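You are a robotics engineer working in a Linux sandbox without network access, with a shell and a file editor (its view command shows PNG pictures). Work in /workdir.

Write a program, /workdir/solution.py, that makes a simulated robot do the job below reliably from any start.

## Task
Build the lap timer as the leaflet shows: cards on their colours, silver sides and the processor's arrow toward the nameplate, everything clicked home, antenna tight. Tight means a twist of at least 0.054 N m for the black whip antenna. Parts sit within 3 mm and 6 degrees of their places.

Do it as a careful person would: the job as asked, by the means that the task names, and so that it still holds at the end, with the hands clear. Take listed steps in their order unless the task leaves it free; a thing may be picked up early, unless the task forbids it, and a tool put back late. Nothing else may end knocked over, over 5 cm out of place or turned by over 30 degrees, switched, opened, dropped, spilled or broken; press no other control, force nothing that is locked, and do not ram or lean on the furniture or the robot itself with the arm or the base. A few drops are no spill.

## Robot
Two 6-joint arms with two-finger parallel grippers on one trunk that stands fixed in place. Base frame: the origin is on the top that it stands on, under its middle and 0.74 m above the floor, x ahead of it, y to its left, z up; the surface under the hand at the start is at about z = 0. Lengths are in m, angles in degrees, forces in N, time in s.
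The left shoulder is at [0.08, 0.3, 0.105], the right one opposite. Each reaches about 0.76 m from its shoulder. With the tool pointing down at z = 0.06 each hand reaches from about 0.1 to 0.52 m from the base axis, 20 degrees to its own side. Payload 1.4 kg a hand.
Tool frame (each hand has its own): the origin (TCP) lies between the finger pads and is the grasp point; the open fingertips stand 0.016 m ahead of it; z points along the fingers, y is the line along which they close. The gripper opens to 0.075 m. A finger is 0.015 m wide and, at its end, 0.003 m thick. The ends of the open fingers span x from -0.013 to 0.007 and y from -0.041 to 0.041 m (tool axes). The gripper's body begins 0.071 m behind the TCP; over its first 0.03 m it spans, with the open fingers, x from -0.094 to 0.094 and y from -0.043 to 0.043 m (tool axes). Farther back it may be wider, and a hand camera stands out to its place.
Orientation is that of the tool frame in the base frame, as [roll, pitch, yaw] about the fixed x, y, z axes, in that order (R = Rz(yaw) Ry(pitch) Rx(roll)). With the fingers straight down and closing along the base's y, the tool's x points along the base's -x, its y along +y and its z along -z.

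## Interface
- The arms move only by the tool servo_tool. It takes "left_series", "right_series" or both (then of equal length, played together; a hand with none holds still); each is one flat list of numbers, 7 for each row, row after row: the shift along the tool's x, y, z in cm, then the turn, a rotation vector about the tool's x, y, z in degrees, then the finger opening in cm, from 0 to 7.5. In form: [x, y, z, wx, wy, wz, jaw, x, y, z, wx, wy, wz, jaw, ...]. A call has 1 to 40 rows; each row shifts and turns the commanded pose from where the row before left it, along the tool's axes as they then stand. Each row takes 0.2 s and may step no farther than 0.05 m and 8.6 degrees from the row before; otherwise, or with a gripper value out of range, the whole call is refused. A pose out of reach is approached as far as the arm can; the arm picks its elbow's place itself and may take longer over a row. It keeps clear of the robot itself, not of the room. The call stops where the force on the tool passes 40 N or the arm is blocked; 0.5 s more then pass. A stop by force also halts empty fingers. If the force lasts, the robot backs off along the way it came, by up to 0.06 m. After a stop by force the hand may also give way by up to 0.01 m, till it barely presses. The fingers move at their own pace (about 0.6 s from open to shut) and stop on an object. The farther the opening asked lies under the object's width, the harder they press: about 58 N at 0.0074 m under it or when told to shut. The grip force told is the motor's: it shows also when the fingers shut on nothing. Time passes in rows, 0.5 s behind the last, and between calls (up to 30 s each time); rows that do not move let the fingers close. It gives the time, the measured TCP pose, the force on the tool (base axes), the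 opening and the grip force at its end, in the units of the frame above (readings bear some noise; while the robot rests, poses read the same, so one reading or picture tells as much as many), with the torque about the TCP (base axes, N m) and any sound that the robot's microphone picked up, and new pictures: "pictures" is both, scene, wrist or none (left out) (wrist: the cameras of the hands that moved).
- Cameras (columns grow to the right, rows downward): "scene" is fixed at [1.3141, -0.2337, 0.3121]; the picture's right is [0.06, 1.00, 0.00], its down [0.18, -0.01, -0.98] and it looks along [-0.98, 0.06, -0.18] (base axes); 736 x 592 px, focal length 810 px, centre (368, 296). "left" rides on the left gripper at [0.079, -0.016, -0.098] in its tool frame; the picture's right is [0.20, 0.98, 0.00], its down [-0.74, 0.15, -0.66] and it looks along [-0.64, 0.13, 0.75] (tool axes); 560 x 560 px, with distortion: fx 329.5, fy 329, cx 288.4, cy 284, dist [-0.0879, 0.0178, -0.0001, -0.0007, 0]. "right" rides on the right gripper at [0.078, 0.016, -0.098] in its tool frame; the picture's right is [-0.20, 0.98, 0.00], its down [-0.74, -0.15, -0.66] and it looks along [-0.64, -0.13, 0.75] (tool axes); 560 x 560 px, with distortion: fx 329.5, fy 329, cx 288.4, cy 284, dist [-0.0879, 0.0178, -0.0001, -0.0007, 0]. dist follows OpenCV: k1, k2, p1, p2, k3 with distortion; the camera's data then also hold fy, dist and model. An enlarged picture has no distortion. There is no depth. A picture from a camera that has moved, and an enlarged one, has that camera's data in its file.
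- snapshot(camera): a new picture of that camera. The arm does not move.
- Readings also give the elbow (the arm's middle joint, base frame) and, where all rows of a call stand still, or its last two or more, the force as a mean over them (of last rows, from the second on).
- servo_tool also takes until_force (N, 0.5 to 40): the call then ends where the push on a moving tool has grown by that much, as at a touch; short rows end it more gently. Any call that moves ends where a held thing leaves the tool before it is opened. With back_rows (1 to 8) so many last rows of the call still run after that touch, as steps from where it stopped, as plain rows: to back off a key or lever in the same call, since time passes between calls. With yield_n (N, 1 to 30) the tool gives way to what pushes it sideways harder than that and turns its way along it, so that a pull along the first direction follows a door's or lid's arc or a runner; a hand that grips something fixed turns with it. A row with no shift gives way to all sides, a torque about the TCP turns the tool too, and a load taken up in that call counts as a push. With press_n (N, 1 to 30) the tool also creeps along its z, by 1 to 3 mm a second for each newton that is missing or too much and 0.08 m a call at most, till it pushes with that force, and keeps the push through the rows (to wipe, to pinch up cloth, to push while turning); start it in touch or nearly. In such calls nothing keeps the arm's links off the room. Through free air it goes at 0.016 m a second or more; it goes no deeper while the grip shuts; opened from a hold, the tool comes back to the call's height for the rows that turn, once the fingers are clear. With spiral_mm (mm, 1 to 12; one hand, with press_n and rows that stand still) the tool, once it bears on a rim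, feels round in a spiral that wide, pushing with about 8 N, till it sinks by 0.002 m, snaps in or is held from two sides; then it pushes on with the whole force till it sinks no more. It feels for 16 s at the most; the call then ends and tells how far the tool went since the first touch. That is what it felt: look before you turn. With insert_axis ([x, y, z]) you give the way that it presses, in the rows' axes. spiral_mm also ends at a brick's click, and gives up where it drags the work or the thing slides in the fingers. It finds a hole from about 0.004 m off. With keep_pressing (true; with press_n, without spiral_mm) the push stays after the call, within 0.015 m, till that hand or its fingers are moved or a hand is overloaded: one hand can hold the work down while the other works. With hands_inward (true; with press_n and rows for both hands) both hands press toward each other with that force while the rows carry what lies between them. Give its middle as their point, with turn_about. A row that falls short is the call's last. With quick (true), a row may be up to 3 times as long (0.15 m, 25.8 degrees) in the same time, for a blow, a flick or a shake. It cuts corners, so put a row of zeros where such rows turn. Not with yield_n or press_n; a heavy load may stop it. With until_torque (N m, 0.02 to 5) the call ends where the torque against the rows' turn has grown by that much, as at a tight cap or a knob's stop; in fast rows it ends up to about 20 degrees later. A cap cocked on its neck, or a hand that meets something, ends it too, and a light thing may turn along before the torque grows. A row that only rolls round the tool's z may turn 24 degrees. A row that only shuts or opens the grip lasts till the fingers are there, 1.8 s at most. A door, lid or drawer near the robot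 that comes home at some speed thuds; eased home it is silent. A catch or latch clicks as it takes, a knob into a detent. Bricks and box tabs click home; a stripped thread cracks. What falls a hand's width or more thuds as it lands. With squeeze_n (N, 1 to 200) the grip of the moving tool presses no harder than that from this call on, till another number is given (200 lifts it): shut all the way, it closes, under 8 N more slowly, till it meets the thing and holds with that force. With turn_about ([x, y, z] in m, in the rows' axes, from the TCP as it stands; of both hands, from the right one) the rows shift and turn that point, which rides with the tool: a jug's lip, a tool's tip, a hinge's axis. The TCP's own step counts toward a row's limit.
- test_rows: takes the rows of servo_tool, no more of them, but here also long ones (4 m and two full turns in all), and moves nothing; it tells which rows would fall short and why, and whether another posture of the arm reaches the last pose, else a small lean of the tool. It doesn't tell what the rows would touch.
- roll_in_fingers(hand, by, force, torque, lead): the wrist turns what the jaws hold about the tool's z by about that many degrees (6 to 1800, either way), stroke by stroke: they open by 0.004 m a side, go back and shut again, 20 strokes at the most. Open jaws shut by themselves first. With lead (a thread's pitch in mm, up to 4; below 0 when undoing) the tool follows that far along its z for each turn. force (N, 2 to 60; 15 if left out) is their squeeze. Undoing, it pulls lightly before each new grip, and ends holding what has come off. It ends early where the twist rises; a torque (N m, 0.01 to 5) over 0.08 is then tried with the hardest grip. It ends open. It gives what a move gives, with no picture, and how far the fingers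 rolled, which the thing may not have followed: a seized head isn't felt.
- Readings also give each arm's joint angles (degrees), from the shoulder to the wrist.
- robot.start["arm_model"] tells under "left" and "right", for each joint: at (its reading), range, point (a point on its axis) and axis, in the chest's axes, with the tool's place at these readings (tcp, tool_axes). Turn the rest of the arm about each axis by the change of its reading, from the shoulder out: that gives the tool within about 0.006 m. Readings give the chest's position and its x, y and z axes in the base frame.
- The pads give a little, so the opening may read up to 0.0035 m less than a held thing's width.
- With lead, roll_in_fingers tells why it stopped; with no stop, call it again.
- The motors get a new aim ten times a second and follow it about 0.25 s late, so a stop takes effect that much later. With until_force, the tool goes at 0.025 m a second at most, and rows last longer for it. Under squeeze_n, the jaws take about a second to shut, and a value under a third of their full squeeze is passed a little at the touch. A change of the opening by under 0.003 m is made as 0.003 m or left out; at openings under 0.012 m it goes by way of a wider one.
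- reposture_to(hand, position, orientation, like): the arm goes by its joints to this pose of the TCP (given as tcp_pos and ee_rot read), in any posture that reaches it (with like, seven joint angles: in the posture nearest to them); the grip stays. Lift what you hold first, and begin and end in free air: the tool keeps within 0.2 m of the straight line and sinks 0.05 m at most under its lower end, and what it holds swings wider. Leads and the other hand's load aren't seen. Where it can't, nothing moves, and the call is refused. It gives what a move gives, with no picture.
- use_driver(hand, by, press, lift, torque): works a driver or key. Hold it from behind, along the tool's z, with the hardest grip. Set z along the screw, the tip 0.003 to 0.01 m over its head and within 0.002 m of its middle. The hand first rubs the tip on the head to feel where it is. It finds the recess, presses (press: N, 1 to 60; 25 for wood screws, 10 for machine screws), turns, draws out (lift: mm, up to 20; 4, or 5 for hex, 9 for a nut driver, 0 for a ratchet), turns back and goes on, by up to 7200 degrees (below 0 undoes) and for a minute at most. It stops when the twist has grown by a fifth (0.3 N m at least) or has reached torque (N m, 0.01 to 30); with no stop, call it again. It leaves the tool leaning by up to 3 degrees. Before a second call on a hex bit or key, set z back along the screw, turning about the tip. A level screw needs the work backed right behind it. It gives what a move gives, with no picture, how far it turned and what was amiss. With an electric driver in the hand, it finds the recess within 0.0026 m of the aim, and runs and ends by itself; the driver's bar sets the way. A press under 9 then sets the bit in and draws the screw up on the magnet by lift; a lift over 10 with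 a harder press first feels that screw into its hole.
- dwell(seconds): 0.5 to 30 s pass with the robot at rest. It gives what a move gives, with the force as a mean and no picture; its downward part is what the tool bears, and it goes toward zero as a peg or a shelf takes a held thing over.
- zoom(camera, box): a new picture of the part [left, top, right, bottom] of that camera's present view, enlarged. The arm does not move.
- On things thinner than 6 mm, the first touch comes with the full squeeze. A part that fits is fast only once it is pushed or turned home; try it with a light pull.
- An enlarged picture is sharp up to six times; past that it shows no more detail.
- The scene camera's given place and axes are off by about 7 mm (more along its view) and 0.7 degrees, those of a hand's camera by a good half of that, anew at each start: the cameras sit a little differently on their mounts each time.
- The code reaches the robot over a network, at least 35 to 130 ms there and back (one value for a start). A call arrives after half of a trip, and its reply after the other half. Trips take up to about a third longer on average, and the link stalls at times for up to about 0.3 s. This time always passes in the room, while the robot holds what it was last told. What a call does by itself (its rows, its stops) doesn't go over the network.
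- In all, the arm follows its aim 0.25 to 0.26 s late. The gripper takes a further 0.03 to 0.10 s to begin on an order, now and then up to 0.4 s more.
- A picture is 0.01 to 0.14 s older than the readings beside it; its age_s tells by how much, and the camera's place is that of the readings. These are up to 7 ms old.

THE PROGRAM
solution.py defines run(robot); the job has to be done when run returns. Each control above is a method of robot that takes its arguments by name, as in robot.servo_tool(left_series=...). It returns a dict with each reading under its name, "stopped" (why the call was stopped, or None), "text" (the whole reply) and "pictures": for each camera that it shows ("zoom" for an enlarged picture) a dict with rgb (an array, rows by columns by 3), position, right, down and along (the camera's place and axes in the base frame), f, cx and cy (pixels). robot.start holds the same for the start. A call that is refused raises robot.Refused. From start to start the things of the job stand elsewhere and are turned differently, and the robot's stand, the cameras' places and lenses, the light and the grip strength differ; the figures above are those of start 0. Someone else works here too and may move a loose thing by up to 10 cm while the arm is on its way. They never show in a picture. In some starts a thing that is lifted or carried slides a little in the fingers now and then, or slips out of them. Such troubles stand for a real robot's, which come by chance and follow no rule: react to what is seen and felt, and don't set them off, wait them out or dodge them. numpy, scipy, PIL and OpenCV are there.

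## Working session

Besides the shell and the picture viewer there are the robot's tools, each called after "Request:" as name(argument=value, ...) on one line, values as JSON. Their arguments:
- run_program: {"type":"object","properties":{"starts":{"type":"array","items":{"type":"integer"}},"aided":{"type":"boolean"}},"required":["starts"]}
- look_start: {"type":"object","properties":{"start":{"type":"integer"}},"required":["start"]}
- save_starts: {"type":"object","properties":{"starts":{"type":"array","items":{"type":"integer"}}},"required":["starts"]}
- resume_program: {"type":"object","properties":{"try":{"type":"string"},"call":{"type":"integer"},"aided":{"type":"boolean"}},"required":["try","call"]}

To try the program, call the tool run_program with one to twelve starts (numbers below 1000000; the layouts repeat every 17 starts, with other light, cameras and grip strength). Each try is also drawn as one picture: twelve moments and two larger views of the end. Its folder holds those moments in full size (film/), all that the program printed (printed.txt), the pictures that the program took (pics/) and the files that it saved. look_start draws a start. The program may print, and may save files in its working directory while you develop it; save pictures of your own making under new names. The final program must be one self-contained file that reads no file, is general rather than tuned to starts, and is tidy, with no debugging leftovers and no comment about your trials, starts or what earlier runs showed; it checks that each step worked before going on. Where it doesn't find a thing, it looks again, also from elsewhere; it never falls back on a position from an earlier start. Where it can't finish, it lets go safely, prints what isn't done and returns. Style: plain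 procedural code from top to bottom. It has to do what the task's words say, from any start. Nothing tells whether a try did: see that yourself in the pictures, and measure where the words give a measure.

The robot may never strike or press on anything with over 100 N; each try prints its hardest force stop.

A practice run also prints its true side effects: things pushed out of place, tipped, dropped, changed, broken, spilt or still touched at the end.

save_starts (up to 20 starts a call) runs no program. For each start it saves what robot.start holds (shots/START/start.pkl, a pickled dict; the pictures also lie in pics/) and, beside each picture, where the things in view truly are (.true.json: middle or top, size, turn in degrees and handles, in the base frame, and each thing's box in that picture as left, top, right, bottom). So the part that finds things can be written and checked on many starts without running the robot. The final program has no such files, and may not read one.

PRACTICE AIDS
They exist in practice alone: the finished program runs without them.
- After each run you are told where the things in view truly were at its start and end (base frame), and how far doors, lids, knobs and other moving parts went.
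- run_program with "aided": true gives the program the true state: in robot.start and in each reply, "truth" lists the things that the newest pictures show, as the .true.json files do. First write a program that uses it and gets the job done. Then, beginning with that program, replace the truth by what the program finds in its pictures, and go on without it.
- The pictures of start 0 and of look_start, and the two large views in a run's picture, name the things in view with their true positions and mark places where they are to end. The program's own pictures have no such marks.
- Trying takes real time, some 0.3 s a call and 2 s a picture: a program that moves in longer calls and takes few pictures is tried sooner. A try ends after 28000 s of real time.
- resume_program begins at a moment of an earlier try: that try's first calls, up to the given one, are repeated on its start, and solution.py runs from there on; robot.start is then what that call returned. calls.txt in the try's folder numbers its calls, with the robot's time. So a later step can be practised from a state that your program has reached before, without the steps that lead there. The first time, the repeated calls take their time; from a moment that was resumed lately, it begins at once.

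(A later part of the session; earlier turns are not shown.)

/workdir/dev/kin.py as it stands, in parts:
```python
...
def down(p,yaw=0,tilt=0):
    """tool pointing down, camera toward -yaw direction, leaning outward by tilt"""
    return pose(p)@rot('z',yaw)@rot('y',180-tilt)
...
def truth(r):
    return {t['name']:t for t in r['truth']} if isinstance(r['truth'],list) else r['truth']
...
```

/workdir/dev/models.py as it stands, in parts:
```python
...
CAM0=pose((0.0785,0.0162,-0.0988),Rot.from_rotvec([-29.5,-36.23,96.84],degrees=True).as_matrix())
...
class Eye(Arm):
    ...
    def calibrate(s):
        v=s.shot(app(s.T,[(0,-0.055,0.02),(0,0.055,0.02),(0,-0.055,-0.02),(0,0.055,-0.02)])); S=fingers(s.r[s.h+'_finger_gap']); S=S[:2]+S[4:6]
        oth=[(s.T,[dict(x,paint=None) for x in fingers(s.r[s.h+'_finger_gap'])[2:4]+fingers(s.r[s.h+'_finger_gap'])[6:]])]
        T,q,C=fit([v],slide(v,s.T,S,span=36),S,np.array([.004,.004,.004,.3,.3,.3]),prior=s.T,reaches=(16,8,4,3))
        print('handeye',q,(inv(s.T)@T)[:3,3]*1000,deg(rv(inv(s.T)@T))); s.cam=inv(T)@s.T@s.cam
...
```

View /workdir/pics/a.png

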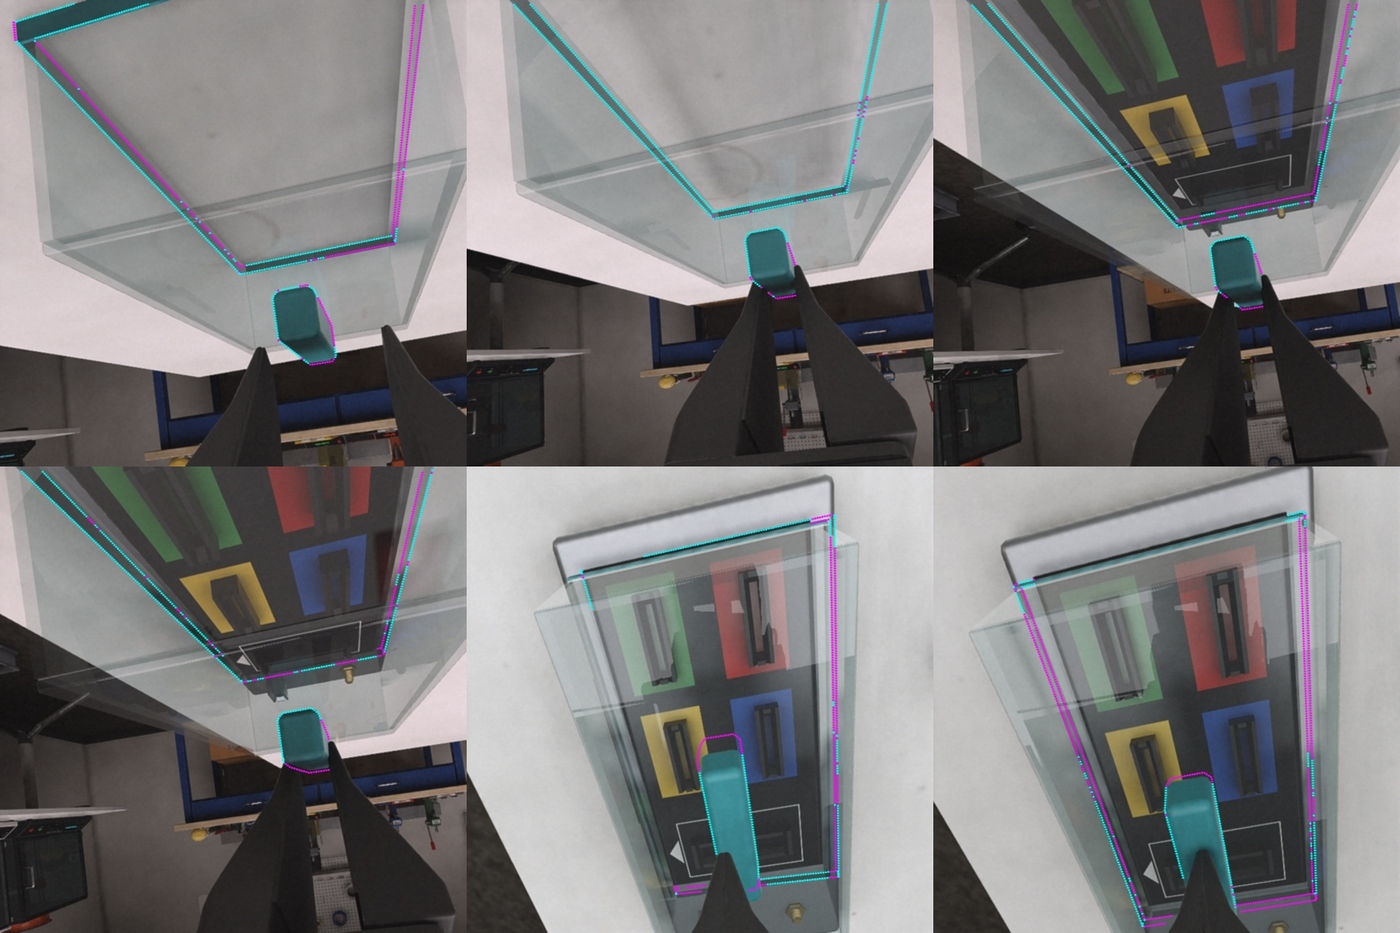

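```bash
cd /workdir; python3 - <<'EOF'
import sys; sys.path.insert(0,'dev')
from models import *
np.set_printoptions(precision=3,suppress=True)
for r,z,t in ((0.2,0.18,12),(0.18,0.19,15),(0.15,0.18,15),(0.22,0.19,15),(0.3,0.26,35),(0.28,0.28,35),(0.3,0.3,40),(0.3,0.25,28)):
    T=down((0.06+r,-0.3,z),0,t); print(r,z,t,ik(T),(T@CAM0)[:3,3]-(0.06,-0.3,0))
EOF
cat > solution.py <<'EOF'
import sys; sys.path.insert(0,'/workdir/dev')
from models import *
import pickle
def run(robot):
    a=Eye(robot); a.calibrate(); a.jaw=0; out=[]
    near=ik(down((0.26,-0.3,0.18),0,14)); far=ik(down((0.36,-0.3,0.27),0,33))
    for q,pans in ((near,(-25,15,50,80)),(far,(70,40,10,-25))):
        for p in pans:
            a.go(fk(np.r_[p,q[1:]]),fix=0)
            v=robot.zoom(camera='right',box=[0,0,560,560])['pictures']['zoom']; out.append(dict(v,T=a.T,camT=a.T@a.cam))
    pickle.dump((out,truth(robot.start)),open('survey.pkl','wb'))
EOF
```

```text
0.2 0.18 12 [  0.    -15.544 104.419  79.125  90.      0.   ] [0.103 0.016 0.26 ]
0.18 0.19 15 [  0.    -21.754 106.245  80.509  90.      0.   ] [0.079 0.016 0.265]
0.15 0.18 15 [  0.    -28.651 112.292  81.359  90.      0.   ] [0.049 0.016 0.255]
0.22 0.19 15 [  0.    -13.486 100.727  77.759  90.      0.   ] [0.119 0.016 0.265]
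0.3 0.26 35 [ 0.    -9.885 86.027 68.858 90.     0.   ] [0.179 0.016 0.296]
0.28 0.28 35 [  0.    -11.523  82.025  74.498  90.      0.   ] [0.159 0.016 0.316]
0.3 0.3 40 [ 0.    -9.941 77.983 71.958 90.     0.   ] [0.176 0.016 0.325]
0.3 0.25 28 [ 0.    -4.081 80.862 75.219 90.     0.   ] [0.184 0.016 0.3  ]
```

Request:
run_program(starts=[17,18,19,20,21,22,23,24,25], aided=true)

```text
start 17: the program ran to its end; ended at 19 s after 17 calls; force stops 0; side effects: none; picture: runs/020_start17/film.png
truly, at the start (base frame, m): timer base middle [0.485, -0.108, 0.015], turned 91.0 degrees; red receiver card middle [0.234, -0.11, 0.025], turned -2.0 degrees; blue receiver card middle [0.334, -0.113, 0.025], turned -2.0 degrees; green receiver card middle [0.284, -0.111, 0.025], turned -2.0 degrees; yellow receiver card middle [0.184, -0.108, 0.025], turned -2.0 degrees; purple processor board middle [0.33, -0.183, 0.01], turned -152.0 degrees; clear cover middle [0.678, -0.165, 0.035], turned 176.0 degrees; orange log stick middle [0.269, -0.028, 0.03], turned 6.0 degrees; black whip antenna middle [0.207, -0.035, 0.059], turned 96.0 degrees; leaflet middle [0.461, 0.162, 0.133], turned 6.0 degrees; receiver stand middle [0.259, -0.11, 0.007], turned -2.0 degrees; small parts stand middle [0.274, -0.027, 0.009], turned 6.0 degrees
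truly, at the end (base frame, m): timer base middle [0.485, -0.108, 0.015], turned 91.0 degrees; red receiver card middle [0.234, -0.11, 0.025], turned -2.0 degrees; blue receiver card middle [0.334, -0.113, 0.025], turned -2.0 degrees; green receiver card middle [0.284, -0.111, 0.025], turned -2.0 degrees; yellow receiver card middle [0.184, -0.108, 0.025], turned -2.0 degrees; purple processor board middle [0.33, -0.183, 0.01], turned -152.0 degrees; clear cover middle [0.678, -0.165, 0.035], turned 176.0 degrees; orange log stick middle [0.269, -0.028, 0.03], turned 6.0 degrees; black whip antenna middle [0.207, -0.035, 0.059], turned 96.0 degrees; leaflet middle [0.461, 0.162, 0.133], turned 6.0 degrees; small parts stand middle [0.274, -0.027, 0.009], turned 6.0 degrees; receiver stand middle [0.259, -0.11, 0.007], turned -2.0 degrees
handeye 0.6687898089171974 [ 0.80722457 -2.69293097  1.77574003] [-0.03411977  0.01487446  0.00864154]

start 18: the program ran to its end; ended at 18 s after 17 calls; force stops 0; side effects: none; picture: runs/020_start18/film.png
truly, at the start (base frame, m): timer base middle [0.567, -0.139, 0.015], turned 69.0 degrees; red receiver card middle [0.216, -0.172, 0.025], turned 11.0 degrees; blue receiver card middle [0.314, -0.154, 0.025], turned 11.0 degrees; green receiver card middle [0.265, -0.163, 0.025], turned 11.0 degrees; yellow receiver card middle [0.167, -0.181, 0.025], turned 11.0 degrees; purple processor board middle [0.355, -0.043, 0.014], turned -40.0 degrees; clear cover middle [0.808, -0.15, 0.035], turned -23.0 degrees; orange log stick middle [0.26, 0.0, 0.03], turned -1.0 degrees; black whip antenna middle [0.197, 0.001, 0.059], turned 89.0 degrees; leaflet middle [0.51, 0.166, 0.133], turned 1.0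 degrees; receiver stand middle [0.24, -0.167, 0.007], turned 11.0 degrees; small parts stand middle [0.265, 0.0, 0.009], turned -1.0 degrees
truly, at the end (base frame, m): timer base middle [0.567, -0.139, 0.015], turned 69.0 degrees; red receiver card middle [0.216, -0.172, 0.025], turned 11.0 degrees; blue receiver card middle [0.314, -0.154, 0.025], turned 11.0 degrees; green receiver card middle [0.265, -0.163, 0.025], turned 11.0 degrees; yellow receiver card middle [0.167, -0.181, 0.025], turned 11.0 degrees; purple processor board middle [0.355, -0.043, 0.014], turned -40.0 degrees; clear cover middle [0.808, -0.15, 0.035], turned -23.0 degrees; orange log stick middle [0.26, 0.0, 0.03], turned -1.0 degrees; black whip antenna middle [0.197, 0.001, 0.059], turned 89.0 degrees; leaflet middle [0.51, 0.166, 0.133], turned 1.0 degrees; small parts stand middle [0.265, 0.0, 0.009], turned -1.0 degrees; receiver stand middle [0.24, -0.167, 0.007], turned 11.0 degrees
handeye 0.660377358490566 [-2.71014808 -1.60849342 -2.88326603] [ 0.08197316  0.03740121 -0.0932064 ]

start 19: the program ran to its end; ended at 19 s after 17 calls; force stops 0; side effects: none; picture: runs/020_start19/film.png
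truly, at the start (base frame, m): timer base middle [0.556, -0.188, 0.015], turned -95.0 degrees; red receiver card middle [0.22, -0.141, 0.025], turned -38.0 degrees; blue receiver card middle [0.298, -0.203, 0.025], turned -38.0 degrees; green receiver card middle [0.259, -0.172, 0.025], turned -38.0 degrees; yellow receiver card middle [0.18, -0.11, 0.025], turned -38.0 degrees; purple processor board middle [0.131, 0.009, 0.01], turned -78.0 degrees; clear cover middle [0.771, 0.002, 0.035], turned -179.0 degrees; orange log stick middle [0.309, 0.014, 0.03], turned -4.0 degrees; black whip antenna middle [0.246, 0.019, 0.059], turned 87.0 degrees; leaflet middle [0.407, 0.19, 0.133], turned 12.0 degrees; receiver stand middle [0.239, -0.156, 0.007], turned -38.0 degrees; small parts stand middle [0.314, 0.014, 0.009], turned -4.0 degrees
truly, at the end (base frame, m): timer base middle [0.556, -0.188, 0.015], turned -95.0 degrees; red receiver card middle [0.22, -0.141, 0.025], turned -38.0 degrees; blue receiver card middle [0.298, -0.203, 0.025], turned -38.0 degrees; green receiver card middle [0.259, -0.172, 0.025], turned -38.0 degrees; yellow receiver card middle [0.18, -0.11, 0.025], turned -38.0 degrees; purple processor board middle [0.131, 0.009, 0.01], turned -78.0 degrees; clear cover middle [0.771, 0.002, 0.035], turned -179.0 degrees; orange log stick middle [0.309, 0.014, 0.03], turned -4.0 degrees; black whip antenna middle [0.246, 0.019, 0.059], turned 87.0 degrees; leaflet middle [0.407, 0.19, 0.133], turned 12.0 degrees; small parts stand middle [0.314, 0.014, 0.009], turned -4.0 degrees; receiver stand middle [0.239, -0.156, 0.007], turned -38.0 degrees
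handeye 0.3333333333333333 [-0.59396973 -1.38912822 -1.04058518] [-0.04609736 -0.00154695  0.07758987]

start 20: the program ran to its end; ended at 18 s after 17 calls; force stops 0; side effects: none; picture: runs/020_start20/film.png
truly, at the start (base frame, m): timer base middle [0.277, -0.2, 0.015], turned -179.0 degrees; red receiver card middle [0.149, 0.066, 0.025], turned -65.0 degrees; blue receiver card middle [0.192, -0.025, 0.025], turned -65.0 degrees; green receiver card middle [0.17, 0.02, 0.025], turned -65.0 degrees; yellow receiver card middle [0.128, 0.111, 0.025], turned -65.0 degrees; purple processor board middle [0.396, -0.082, 0.01], turned -161.0 degrees; clear cover middle [0.196, -0.448, 0.035], turned -84.0 degrees; black whip antenna middle [0.314, 0.197, 0.059], turned 4.0 degrees; small parts stand middle [0.319, 0.129, 0.009], turned -86.0 degrees; leaflet middle [0.552, -0.126, 0.133], turned -85.0 degrees; receiver stand middle [0.16, 0.043, 0.007], turned -65.0 degrees; wire reel middle [0.63, -0.62, 0.013], turned -10.0 degrees
truly, at the end (base frame, m): timer base middle [0.277, -0.2, 0.015], turned -179.0 degrees; red receiver card middle [0.149, 0.066, 0.025], turned -65.0 degrees; blue receiver card middle [0.192, -0.025, 0.025], turned -65.0 degrees; green receiver card middle [0.17, 0.02, 0.025], turned -65.0 degrees; yellow receiver card middle [0.128, 0.111, 0.025], turned -65.0 degrees; purple processor board middle [0.396, -0.082, 0.01], turned -161.0 degrees; clear cover middle [0.196, -0.448, 0.035], turned -84.0 degrees; black whip antenna middle [0.314, 0.197, 0.059], turned 4.0 degrees; small parts stand middle [0.319, 0.129, 0.009], turned -86.0 degrees; receiver stand middle [0.16, 0.043, 0.007],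 turned -65.0 degrees; leaflet middle [0.552, -0.126, 0.133], turned -85.0 degrees; wire reel middle [0.63, -0.62, 0.013], turned -10.0 degrees
handeye 0.5859872611464968 [-4.23945496 -2.81294701 -1.51875329] [0.00275259 0.01297333 0.00508569]

start 21: the program ran to its end; ended at 17 s after 17 calls; force stops 0; side effects: none; picture: runs/020_start21/film.png
truly, at the start (base frame, m): timer base middle [0.552, -0.232, 0.015], turned -110.0 degrees; red receiver card middle [0.275, -0.204, 0.025], turned 2.0 degrees; blue receiver card middle [0.375, -0.201, 0.025], turned 2.0 degrees; green receiver card middle [0.325, -0.202, 0.025], turned 2.0 degrees; yellow receiver card middle [0.225, -0.205, 0.025], turned 2.0 degrees; purple processor board middle [0.506, -0.057, 0.01], turned 84.0 degrees; clear cover middle [0.774, -0.128, 0.035], turned -49.0 degrees; orange log stick middle [0.33, -0.011, 0.03], turned -12.0 degrees; black whip antenna middle [0.268, 0.003, 0.059], turned 78.0 degrees; receiver stand middle [0.3, -0.203, 0.007], turned 2.0 degrees; hex driver middle [0.126, 0.48, 0.009], turned -179.0 degrees; hex driver middle [0.126, 0.52, 0.009], turned 180.0 degrees; hex driver middle [0.126, 0.56, 0.009], turned 180.0 degrees; leaflet middle [0.53, 0.229, 0.133], turned -2.0 degrees; small parts stand middle [0.334, -0.012, 0.009], turned -12.0 degrees
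truly, at the end (base frame, m): timer base middle [0.552, -0.232, 0.015], turned -110.0 degrees; red receiver card middle [0.275, -0.204, 0.025], turned 2.0 degrees; blue receiver card middle [0.375, -0.201, 0.025], turned 2.0 degrees; green receiver card middle [0.325, -0.202, 0.025], turned 2.0 degrees; yellow receiver card middle [0.225, -0.205, 0.025], turned 2.0 degrees; purple processor board middle [0.506, -0.057, 0.01], turned 84.0 degrees; clear cover middle [0.774, -0.128, 0.035], turned -49.0 degrees; orange log stick middle [0.33, -0.011, 0.03], turned -12.0 degrees; black whip antenna middle [0.268, 0.003, 0.059], turned 78.0 degrees; hex driver middle [0.126, 0.48, 0.009], turned -179.0 degrees; hex driver middle [0.126, 0.52, 0.009], turned 180.0 degrees; hex driver middle [0.126, 0.56, 0.009], turned 180.0 degrees; leaflet middle [0.53, 0.229, 0.133], turned -2.0 degrees; receiver stand middle [0.3, -0.203, 0.007], turned 2.0 degrees; small parts stand middle [0.334, -0.012, 0.009], turned -12.0 degrees
truly, parts that move: electric screwdriver chuck turns from 0 (shut) to 360 (open) degrees: -0 at the start, -0 to -0 on the way, -0 at the end
handeye 0.5849056603773585 [1.56097353 1.95946164 3.94700591] [-0.01109554  0.02009592  0.00926957]

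start 22: the program ran to its end; ended at 17 s after 17 calls; force stops 0; side effects: none; picture: runs/020_start22/film.png
truly, at the start (base frame, m): timer base middle [0.475, -0.076, 0.015], turned 76.0 degrees; red receiver card middle [0.221, -0.184, 0.025], turned 13.0 degrees; blue receiver card middle [0.319, -0.161, 0.025], turned 13.0 degrees; green receiver card middle [0.27, -0.172, 0.025], turned 13.0 degrees; yellow receiver card middle [0.173, -0.196, 0.025], turned 13.0 degrees; purple processor board middle [0.292, 0.028, 0.013], turned 138.0 degrees; clear cover middle [0.74, -0.047, 0.035], turned -135.0 degrees; orange log stick middle [0.21, 0.002, 0.03], turned -19.0 degrees; black whip antenna middle [0.151, 0.022, 0.059], turned 71.0 degrees; receiver stand middle [0.246, -0.178, 0.007], turned 13.0 degrees; leaflet middle [0.618, 0.217, 0.133], turned -12.0 degrees; small parts stand middle [0.215, 0.001, 0.009], turned -19.0 degrees
truly, at the end (base frame, m): timer base middle [0.475, -0.076, 0.015], turned 76.0 degrees; red receiver card middle [0.221, -0.184, 0.025], turned 13.0 degrees; blue receiver card middle [0.319, -0.161, 0.025], turned 13.0 degrees; green receiver card middle [0.27, -0.172, 0.025], turned 13.0 degrees; yellow receiver card middle [0.173, -0.196, 0.025], turned 13.0 degrees; purple processor board middle [0.292, 0.028, 0.013], turned 138.0 degrees; clear cover middle [0.74, -0.047, 0.035], turned -135.0 degrees; orange log stick middle [0.21, 0.002, 0.03], turned -19.0 degrees; black whip antenna middle [0.151, 0.022, 0.059], turned 71.0 degrees; leaflet middle [0.618, 0.217, 0.133], turned -12.0 degrees; small parts stand middle [0.215, 0.001, 0.009], turned -19.0 degrees; receiver stand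 middle [0.246, -0.178, 0.007], turned 13.0 degrees
truly, parts that move: electric screwdriver chuck turns from 0 (shut) to 360 (open) degrees: -0 at the start, -0 to -0 on the way, -0 at the end
handeye 0.6686390532544378 [ 1.36458669  1.99668984 -7.99866561] [ 0.14011762  0.03287209 -0.11848027]

start 23: the program ran to its end; ended at 18 s after 17 calls; force stops 0; side effects: none; picture: runs/020_start23/film.png
truly, at the start (base frame, m): timer base middle [0.451, -0.111, 0.015], turned -47.0 degrees; red receiver card middle [0.183, -0.078, 0.025], turned -18.0 degrees; blue receiver card middle [0.278, -0.109, 0.025], turned -18.0 degrees; green receiver card middle [0.23, -0.093, 0.025], turned -18.0 degrees; yellow receiver card middle [0.135, -0.062, 0.025], turned -18.0 degrees; purple processor board middle [0.218, 0.195, 0.01], turned 99.0 degrees; clear cover middle [0.759, 0.055, 0.035], turned 175.0 degrees; orange log stick middle [0.188, 0.028, 0.03], turned -6.0 degrees; black whip antenna middle [0.126, 0.035, 0.059], turned 84.0 degrees; leaflet middle [0.545, 0.274, 0.133], turned 10.0 degrees; receiver stand middle [0.206, -0.086, 0.007], turned -18.0 degrees; small parts stand middle [0.193, 0.028, 0.009], turned -6.0 degrees
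truly, at the end (base frame, m): timer base middle [0.451, -0.111, 0.015], turned -47.0 degrees; red receiver card middle [0.183, -0.078, 0.025], turned -18.0 degrees; blue receiver card middle [0.278, -0.109, 0.025], turned -18.0 degrees; green receiver card middle [0.23, -0.093, 0.025], turned -18.0 degrees; yellow receiver card middle [0.135, -0.062, 0.025], turned -18.0 degrees; purple processor board middle [0.218, 0.195, 0.01], turned 99.0 degrees; clear cover middle [0.759, 0.055, 0.035], turned 175.0 degrees; orange log stick middle [0.188, 0.028, 0.03], turned -6.0 degrees; black whip antenna middle [0.126, 0.035, 0.059], turned 84.0 degrees; leaflet middle [0.545, 0.274, 0.133], turned 10.0 degrees; small parts stand middle [0.193, 0.028, 0.009], turned -6.0 degrees
truly, parts that move: electric screwdriver chuck turns from 0 (shut) to 360 (open) degrees: -0 at the start, -0 to -0 on the way, -0 at the end
handeye 0.42948717948717946 [-0.59740723  0.40249305  2.61193519] [-0.14523943  0.03076994  0.1163679 ]

start 24: the program ran to its end; ended at 18 s after 17 calls; force stops 0; side effects: none; picture: runs/020_start24/film.png
truly, at the start (base frame, m): timer base middle [0.745, -0.085, 0.015], turned 45.0 degrees; red receiver card middle [0.271, -0.148, 0.025], turned -14.0 degrees; blue receiver card middle [0.368, -0.172, 0.025], turned -14.0 degrees; green receiver card middle [0.319, -0.16, 0.025], turned -14.0 degrees; yellow receiver card middle [0.222, -0.136, 0.025], turned -14.0 degrees; purple processor board middle [0.114, 0.076, 0.01], turned 76.0 degrees; clear cover middle [0.496, -0.211, 0.035], turned -129.0 degrees; orange log stick middle [0.295, -0.025, 0.03], turned 12.0 degrees; black whip antenna middle [0.233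, -0.039, 0.059], turned 102.0 degrees; leaflet middle [0.507, 0.192, 0.133], turned 9.0 degrees; receiver stand middle [0.295, -0.154, 0.007], turned -14.0 degrees; small parts stand middle [0.3, -0.024, 0.009], turned 12.0 degrees
truly, at the end (base frame, m): timer base middle [0.745, -0.085, 0.015], turned 45.0 degrees; red receiver card middle [0.271, -0.148, 0.025], turned -14.0 degrees; blue receiver card middle [0.368, -0.172, 0.025], turned -14.0 degrees; green receiver card middle [0.319, -0.16, 0.025], turned -14.0 degrees; yellow receiver card middle [0.222, -0.136, 0.025], turned -14.0 degrees; purple processor board middle [0.114, 0.076, 0.01], turned 76.0 degrees; clear cover middle [0.496, -0.211, 0.035], turned -129.0 degrees; orange log stick middle [0.295, -0.025, 0.03], turned 12.0 degrees; black whip antenna middle [0.233, -0.039, 0.059], turned 102.0 degrees; leaflet middle [0.507, 0.192, 0.133], turned 9.0 degrees; small parts stand middle [0.3, -0.024, 0.009], turned 12.0 degrees; receiver stand middle [0.295, -0.154, 0.007], turned -14.0 degrees
handeye 0.6624203821656051 [ 3.7474438  -3.50712716  3.90393732] [ 0.11860978  0.0393897  -0.11241003]

start 25: the program ran to its end; ended at 17 s after 17 calls; force stops 0; side effects: none; picture: runs/020_start25/film.png
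truly, at the start (base frame, m): timer base middle [0.494, 0.046, 0.015], turned -5.0 degrees; red receiver card middle [0.256, -0.198, 0.025], turned 27.0 degrees; blue receiver card middle [0.345, -0.152, 0.025], turned 27.0 degrees; green receiver card middle [0.301, -0.175, 0.025], turned 27.0 degrees; yellow receiver card middle [0.212, -0.222, 0.025], turned 27.0 degrees; purple processor board middle [0.442, -0.124, 0.01], turned 20.0 degrees; clear cover middle [0.534, -0.133, 0.035], turned 83.0 degrees; orange log stick middle [0.252, -0.022, 0.03], turned 4.0 degrees; black whip antenna middle [0.19, -0.026, 0.059], turned 94.0 degrees; receiver stand middle [0.278, -0.187, 0.007], turned 27.0 degrees; hex driver middle [0.126, 0.48, 0.009], turned -179.0 degrees; hex driver middle [0.126, 0.52, 0.009], turned 180.0 degrees; leaflet middle [0.576, 0.24, 0.133], turned 1.0 degrees; small parts stand middle [0.257, -0.021, 0.009], turned 4.0 degrees
truly, at the end (base frame, m): timer base middle [0.494, 0.046, 0.015], turned -5.0 degrees; red receiver card middle [0.256, -0.198, 0.025], turned 27.0 degrees; blue receiver card middle [0.345, -0.152, 0.025], turned 27.0 degrees; green receiver card middle [0.301, -0.175, 0.025], turned 27.0 degrees; yellow receiver card middle [0.212, -0.222, 0.025], turned 27.0 degrees; purple processor board middle [0.442, -0.124, 0.01], turned 20.0 degrees; clear cover middle [0.534, -0.133, 0.035], turned 83.0 degrees; orange log stick middle [0.252, -0.022, 0.03], turned 4.0 degrees; black whip antenna middle [0.19, -0.026, 0.059], turned 94.0 degrees; hex driver middle [0.126, 0.48, 0.009], turned -179.0 degrees; hex driver middle [0.126, 0.52, 0.009], turned 180.0 degrees; leaflet middle [0.576, 0.24, 0.133], turned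 1.0 degrees; receiver stand middle [0.278, -0.187, 0.007], turned 27.0 degrees; small parts stand middle [0.257, -0.021, 0.009], turned 4.0 degrees
truly, parts that move: electric screwdriver chuck turns from 0 (shut) to 360 (open) degrees: -0 at the start, -0 to -0 on the way, -0 at the end
handeye 0.6687116564417178 [ 3.3613496  -0.18179082 -2.60776389] [ 0.12409265  0.02337044 -0.09103562]
```

```bash
cd /workdir; ls; ls dev; wc -l dev/*.py; cat dev/kin.py
```

```text
dev
mont.py
pics
runs
shots
solution.py
start0
tab.py
__pycache__
calib.py
g5.pkl
kin.py
m1.py
m2.py
m3.py
m4.py
m5.py
m6.py
models.py
util.py
vis.py
   33 dev/calib.py
   89 dev/kin.py
   13 dev/m1.py
   26 dev/m2.py
   22 dev/m3.py
   15 dev/m4.py
   60 dev/m5.py
   37 dev/m6.py
   82 dev/models.py
   16 dev/util.py
  120 dev/vis.py
  513 total
import numpy as np, cv2
from scipy.spatial.transform import Rotation as Rot
rad=np.radians; deg=np.degrees
def pose(p=(0,0,0),R=None):
    T=np.eye(4); T[:3,3]=p
    if R is not None: T[:3,:3]=R
    return T
def rot(axis,a):
    return pose(R=Rot.from_euler(axis,a,degrees=True).as_matrix())
def inv(T):
    return pose(-T[:3,:3].T@T[:3,3],T[:3,:3].T)
def rv(T): return Rot.from_matrix(T[:3,:3]).as_rotvec()
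def exp(w,t=(0,0,0)): return pose(t,Rot.from_rotvec(w).as_matrix())
def app(T,P): return np.asarray(P)@T[:3,:3].T+T[:3,3]
AX={'right':np.array([0.06,-0.3,0.105]),'left':np.array([0.06,0.3,0.105])}
L1,L2,OFF,L3,LZ,LX=0.264,0.2523,13.77,0.074,0.1663,0.044
LO=np.array([-148,-88,14,-88,2,-118.]);HI=np.array([173,118,175,88,178,118.])
def fk(q,hand='right'):
    T=pose(AX[hand])@rot('z',q[0])@pose((0.02,0,0))@rot('y',q[1])@pose((0,0,L1))@rot('y',q[2]-OFF)@pose((0,0,L2))@rot('y',q[3]+OFF)@pose((0,0,L3))
    return T@rot('x',q[4]-90)@rot('z',q[5])@pose((LX,0,LZ))
def ik(T,hand='right'):
    W=app(T,(-LX,0,-LZ))-AX[hand]
    q1=np.arctan2(W[1],W[0])
    M=(rot('z',-deg(q1))@T)[:3,:3]
    s=np.arctan2(M[0,2],M[2,2])%(2*np.pi); q5=-np.arcsin(M[1,2]); q6=np.arctan2(M[1,0],M[1,1])
    r=np.hypot(W[0],W[1])-0.02-L3*np.sin(s); h=W[2]-L3*np.cos(s)
    c=(r*r+h*h-L1*L1-L2*L2)/(2*L1*L2)
    if abs(c)>1: return None
    e=np.arccos(c); q2=np.arctan2(r,h)-np.arctan2(L2*np.sin(e),L1+L2*np.cos(e))
    q=np.array([deg(q1),deg(q2),deg(e)+OFF,deg(s-q2-e)-OFF,deg(q5)+90,deg(q6)])
    return q
def ok(q,m=0): return q is not None and (q>=LO+m).all() and (q<=HI-m).all()
def tcp(r,h='right'): return pose(r[h+'_tcp_pos'],Rot.from_euler('xyz',r[h+'_ee_rot'],degrees=True).as_matrix())
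def joints(r,h='right'): return np.delete(np.array(r[h+'_joint angles']),2)
def down(p,yaw=0,tilt=0):
    """tool pointing down, camera toward -yaw direction, leaning outward by tilt"""
    return pose(p)@rot('z',yaw)@rot('y',180-tilt)
def rows(path,jaw,step=0.03,ang=6):
    out=[]
    for A,B in zip(path[:-1],path[1:]):
        D=inv(A)@B; w=rv(D); n=int(max(1,np.ceil(np.linalg.norm(D[:3,3])/step),np.ceil(deg(np.linalg.norm(w))/ang)))
        prev=np.eye(4)
        for i in range(1,n+1):
            cur=exp(w*i/n,D[:3,3]*i/n); d=inv(prev)@cur; prev=cur
            out.append([*(d[:3,3]*100),*deg(rv(d)),jaw*100])
    return out
class Arm:
    def __init__(s,robot,hand='right',jaw=0.075):
        s.robot=robot; s.h=hand; s.r=robot.start; s.jaw=jaw
    @property
    def T(s): return tcp(s.r,s.h)
    def send(s,rs,**k):
        for i in range(0,len(rs),40):
            s.r=s.robot.servo_tool(**{s.h+'_series':[float(round(x,4)) for r in rs[i:i+40] for x in r]},**k)
            if s.r['stopped']: print('STOP',s.r['stopped']); break
        return s.r
    def line(s,T,step=0.03,**k): return s.send(rows([s.T,T],s.jaw,step),**k)
    def go(s,T,fix=1):
        q0=ik(s.T,s.h); q1=ik(T,s.h); assert ok(q1),q1
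        n=int(np.abs(q1-q0).max()/5)+1
        s.send(rows([fk(q0+(q1-q0)*i/n,s.h) for i in range(n+1)],s.jaw,0.045,8))
        for i in range(fix): s.line(T)
        return s.r
    def grip(s,jaw,**k):
        s.jaw=jaw; return s.send([[0,0,0,0,0,0,jaw*100]],**k)
    def show(s,tag=''):
        r=s.r;h=s.h
        print(tag,r['time_s'],r[h+'_tcp_pos'],r[h+'_ee_rot'],'F',r[h+'_contact_force'],'q',joints(r,h),'gap',r[h+'_finger_gap'],r[h+'_finger_force'],r['stopped'],
              {k:v for k,v in r.items() if not k.startswith(('left','right','chest','text','time','pic','stopped','truth'))})
CAM=pose((0.078,0.016,-0.098),Rot.from_matrix(np.array([[-0.20,0.98,0.00],[-0.74,-0.15,-0.66],[-0.64,-0.13,0.75]]).T).as_matrix())
def cam(p): return pose(p['position'],Rot.from_matrix(np.array([p['right'],p['down'],p['along']]).T).as_matrix())
if __name__=='__main__':
    np.set_printoptions(precision=4,suppress=True)
    for p,e,q in [([0.3972,-0.2967,0.1183],[179.7,-2.1,-179.9],[0.4,26.6,73.6,81.9,89.7,0.3]),([0.3974,-0.2993,0.1196],[177.5,-0.5,-105.2],[6.8,19.9,82.4,80.1,89.5,-68.0]),([0.398,-0.2984,0.1198],[-177.9,0.2,75.4],[-7.2,14.5,89.4,78.2,89.9,97.4])]:
        T=pose(p,Rot.from_euler('xyz',e,degrees=True).as_matrix()); print(ik(T),q,(inv(fk(q))@T)[:3,3],deg(rv(inv(fk(q))@T)))
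    for z in (0.02,0.06,0.1,0.14,0.18):
        print(z,[(t,[round(float(f([r for r in np.arange(0.1,0.85,0.002) if ok(ik(down((0.06+r,-0.3,z),0,t)),1)] or [0])),3) for f in (min,max)]) for t in (0,15,30,45,60,70,80)])
def truth(r):
    return {t['name']:t for t in r['truth']} if isinstance(r['truth'],list) else r['truth']
def view_pose(P,yaw,tilt,dist,up=20):
    """tool pose that has P at dist from the camera, up degrees above the picture's middle"""
    Pt=app(CAM,dist*np.array([0,-np.sin(rad(up)),np.cos(rad(up))]))
    T=down((0,0,0),yaw,tilt); T[:3,3]=np.array(P)-T[:3,:3]@Pt
    return T
def zoom_at(arm,P,size):
    c=app(inv(arm.T@CAM),P); x=c[:2]/c[2]; r2=x@x; u=x*(1-0.0879*r2+0.0178*r2*r2)*329.3+(288.4,284)
    h=size/2/np.linalg.norm(c)*329*(1+r2*0.7); h=min(max(h,47),280)
    u=np.clip(u,h,560-h)
    return arm.robot.zoom(camera=arm.h,box=[int(u[0]-h),int(u[1]-h),int(u[0]+h),int(u[1]+h)])['pictures']['zoom']
```

```bash
cd /workdir; cat dev/vis.py
```

```text
from kin import *
from itertools import product
from scipy.spatial import ConvexHull
HUES={'red':(-2,13,.22),'orange':(19,10,.3),'yellow':(47,14,.25),'green':(130,28,.17),'teal':(184,16,.2),'blue':(220,15,.27),'purple':(270,24,.22)}
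GREYS={'black':0,'dark':0.5,'grey':2,'table':3,'white':3}
def solid(points,paint):
    points=np.array(points,float)/1000
    planes=np.unique(ConvexHull(points).equations.round(7),axis=0)
    return dict(points=points,planes=planes,paint=paint)
def block(centre,size,z,paint,bevel=0.0):
    mid=np.array([*centre,(z[0]+z[1])/2]); half=np.array([*size,z[1]-z[0]])/2
    cuts=bevel*(1-np.eye(3)) if bevel else np.zeros((1,3))
    return solid([mid+(half-c)*s for s in product((-1,1),repeat=3) for c in cuts],paint)
def cone(centre,radii,z,paint,n=16):
    a=np.arange(n)*2*np.pi/n
    return solid([(centre[0]+r*np.cos(t),centre[1]+r*np.sin(t),h) for r,h in zip(radii,z) for t in a],paint)
def decal(xy,z,paint): return solid([(x,y,h) for x,y in xy for h in (z-0.02,z+0.03)],paint)
def prepare(p):
    rgb=p['rgb'].astype(np.float32)
    px=rgb[::4,::4].reshape(-1,3); v=px.mean(1)
    pale=px[(np.ptp(px,axis=1)<0.25*v)&(v>0.7*np.percentile(v,97))&(px.max(1)<253)]
    white=np.median(pale,0) if len(pale)>200 else np.full(3,200.)
    rgb=cv2.GaussianBlur(rgb*(white.mean()/white).astype(np.float32),(0,0),0.7)
    hue=cv2.cvtColor(rgb,cv2.COLOR_RGB2HSV)[...,0]; top=rgb.max(2); sat=(top-rgb.min(2))/(top+20)
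    maps={k:np.clip((sat-s)/0.1+0.5,0,1)*np.clip((w-np.abs((hue-h+180)%360-180))/5+0.5,0,1) for k,(h,w,s) in HUES.items()}
    maps['light']=np.log((rgb.mean(2)+10)/(white.mean()+10))
    return dict(p,rgb=rgb,maps=maps,cam=cam(p),c=np.array([p['cx'],p['cy']]),white=white)
def project(v,P): return P[...,:2]/P[...,2:]*v['f']+v['c']
def cast(v,scene,px):
    d=np.c_[(px-v['c'])/v['f'],np.ones(len(px))]
    depth=np.full(len(px),np.inf); hit=np.full(len(px),-1)
    for i,(M,s) in enumerate(scene):
        n=s['planes'][:,:3]@M[:3,:3].T; off=s['planes'][:,3]-n@M[:3,3]
        den=d@n.T; t=-off/np.where(den==0,1e-12,den)
        near=np.where(den<0,t,0).max(1); far=np.where(den>=0,t,np.inf).min(1)
        m=(near<far)&(near<depth); depth[m]=near[m]; hit[m]=i
    return hit,depth
def outline(v,T,solids,others=(),step=5):
    C=inv(v['cam']); scene=[(C@T,s) for s in solids]+[(C@U,s) for U,ss in others for s in ss]
    idx=[];N=[];P=[]
    for i,s in enumerate(solids):
        Q=app(C@T,s['points'])
        if Q[:,2].min()<0.01 or s['paint'] is None: continue
        u=project(v,Q); h=cv2.convexHull(u.astype(np.float32),returnPoints=False)[:,0]
        a=h; b=np.roll(h,-1); e=u[b]-u[a]; L=np.hypot(*e.T); cum=np.r_[0,np.cumsum(L)]
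        at=np.arange(step/2,cum[-1],step); k=np.searchsorted(cum,at)-1; t=(at-cum[k])/L[k]
        t=t*Q[a[k],2]/(t*Q[a[k],2]+(1-t)*Q[b[k],2])
        P.append(s['points'][a[k]]*(1-t[:,None])+s['points'][b[k]]*t[:,None]); N.append(e[k][:,::-1]*(1,-1)/L[k,None])
        idx.append(np.c_[np.full(len(k),i),a[k],b[k],t])
    if not P: return None
    P=np.vstack(P);N=np.vstack(N);idx=np.vstack(idx); Q=app(C@T,P); u=project(v,Q)
    m=((u>4)&(u<np.array(v['rgb'].shape[1::-1])-5)).all(1); P,N,idx,Q,u=P[m],N[m],idx[m],Q[m],u[m]
    paints=np.array([s['paint'] or 'hidden' for M,s in scene]+['table'])
    hin,din=cast(v,scene,u-1.5*N); hout,dout=cast(v,scene,u+2.5*N)
    own=paints[idx[:,0].astype(int)]; out=paints[hout]
    m=(paints[hin]==own)&(out!=own)&(dout>Q[:,2]*(1-6/v['f'])-0.001)&(din>Q[:,2]-0.03)&((hin==idx[:,0])|(din>Q[:,2]-0.002))
    cue=[];sign=[]
    for a,b in zip(own,out):
        if a in HUES: cue.append(a); sign.append(1)
        elif b in HUES: cue.append(b); sign.append(-1)
        else:
            d=GREYS.get(a,np.nan)-GREYS.get(b,np.nan); cue.append('light'); sign.append(2*np.sign(d) if abs(d)>=0.5 else 0)
    cue=np.array(cue); sign=np.array(sign,float); m&=sign!=0
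    return dict(P=P[m],N=N[m],u=u[m],cue=cue[m],sign=sign[m],idx=idx[m])
def measure(v,o,reach):
    k=np.arange(-reach-4,reach+5); g=(o['u'][:,None]+o['N'][:,None]*k[:,None]).astype(np.float32)
    prof=np.zeros(g.shape[:2])
    for c in set(o['cue']):
        m=o['cue']==c; prof[m]=cv2.remap(v['maps'][c],g[m],None,cv2.INTER_LINEAR,borderMode=cv2.BORDER_REPLICATE)*o['sign'][m,None]
    stepv=((prof[:,:-4]+prof[:,1:-3]-prof[:,3:-1]-prof[:,4:])/2)[:,2:-2]
    best=np.argmax(np.tanh(stepv)*(1-0.4*(k[4:-4]/reach)**2),1); r=np.arange(len(best))
    rgb=cv2.remap(v['rgb'],g,None,cv2.INTER_LINEAR,borderMode=cv2.BORDER_REPLICATE)[r[:,None],best[:,None]+np.arange(1,8)]
    d=rgb[:,0]-rgb[:,-1]; al=np.clip(((rgb-rgb[:,-1:])*d[:,None]).sum(2)/((d*d).sum(1)[:,None]+1e-3),0,1)
    gr=np.maximum(al[:,:-1]-al[:,1:],0)**2+1e-9
    return best-reach+gr@(np.arange(6)-2.5)/gr.sum(1),stepv[r,best]>0.3
def fit(views,T,solids,sigma,others=(),reaches=(24,12,6,3),pivot=(0,0,0),prior=None):
    """sigma: (3 shifts m, 3 turns deg) in the part's axes"""
    T0=T if prior is None else prior; W=1/np.r_[sigma[:3],rad(sigma[3:])]; piv=pose(pivot)
    for reach in reaches:
        found=[];total=0
        for v in views:
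            o=outline(v,T,solids,others)
            if o is None or not len(o['P']): continue
            d,good=measure(v,o,reach); total+=len(d)
            found.append((v,o['P'][good],o['N'][good],((o['u']*o['N']).sum(1)+d)[good]))
        if sum(len(f[1]) for f in found)<12: return T,0.0,np.eye(6)
        for it in range(6):
            J=[];r=[]
            for v,P,N,goal in found:
                M=inv(v['cam'])@T; Q=app(M,P)
                g=(np.c_[N,-(N*Q[:,:2]).sum(1)/Q[:,2]]*v['f']/Q[:,2:])@M[:3,:3]
                J.append(np.c_[g,np.cross(P-pivot,g)]); r.append(goal-(project(v,Q)*N).sum(1))
            J=np.vstack(J); r=np.concatenate(r)
            s=max(0.6,np.median(np.abs(r))*1.2,reach*0.5*0.7**it*(reach>3)); w=1/(1+(r/s)**2)**2/(3*s)**2
            D=inv(T@piv)@T0@piv; H=(J.T*w)@J+np.diag(W*W)
            x=np.linalg.solve(H,(J.T*w)@r+W*W*np.r_[D[:3,3],rv(D)])
            T=T@piv@exp(x[3:],x[:3])@inv(piv)
    return T,float((np.abs(r)<1.5).sum()/total),np.linalg.inv(H)
def draw(v,T,solids,others=(),scale=1,im=None):
    if im is None: im=cv2.resize(np.clip(v['rgb'],0,255).astype(np.uint8),None,fx=scale,fy=scale,interpolation=cv2.INTER_CUBIC)
    o=outline(v,T,solids,others,step=3)
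    if o is not None and len(o['P']):
        d,g=measure(v,o,3)
        for u,dd,gg in zip(o['u'],d,g):
            cv2.circle(im,tuple(np.round(((u+0.5)*scale-0.5)*16).astype(int)),10,(0,255,255) if gg and abs(dd)<1.5 else (255,0,255),-1,cv2.LINE_AA,4)
    return im

def slide(v,T,solids,others=(),span=60):
    """shift the part across the view to where its outline fits best"""
    o=outline(v,T,solids,others,step=8)
    if o is None or len(o['P'])<8: return T
    stride=max(2,span//12); k=np.arange(-span,span+1,stride); shifts=np.array(list(product(k,k)))
    score=np.zeros(len(shifts))
    for c in set(o['cue']):
        m=o['cue']==c; blurred=cv2.blur(v['maps'][c],(stride|1,stride|1))
        side=[cv2.remap(blurred,((o['u'][m]+d*o['N'][m])[:,None]+shifts).astype(np.float32),None,cv2.INTER_LINEAR,borderMode=cv2.BORDER_REPLICATE) for d in (-stride,stride)]
        score+=np.tanh((side[0]-side[1])*o['sign'][m,None]).sum(0)
    best=shifts[np.argmax(score*(1-0.1*(shifts**2).sum(1)/span**2))]
    depth=np.median(app(inv(v['cam'])@T,o['P'])[:,2])
    return pose(v['cam'][:3,:2]@best*depth/v['f'])@T
```

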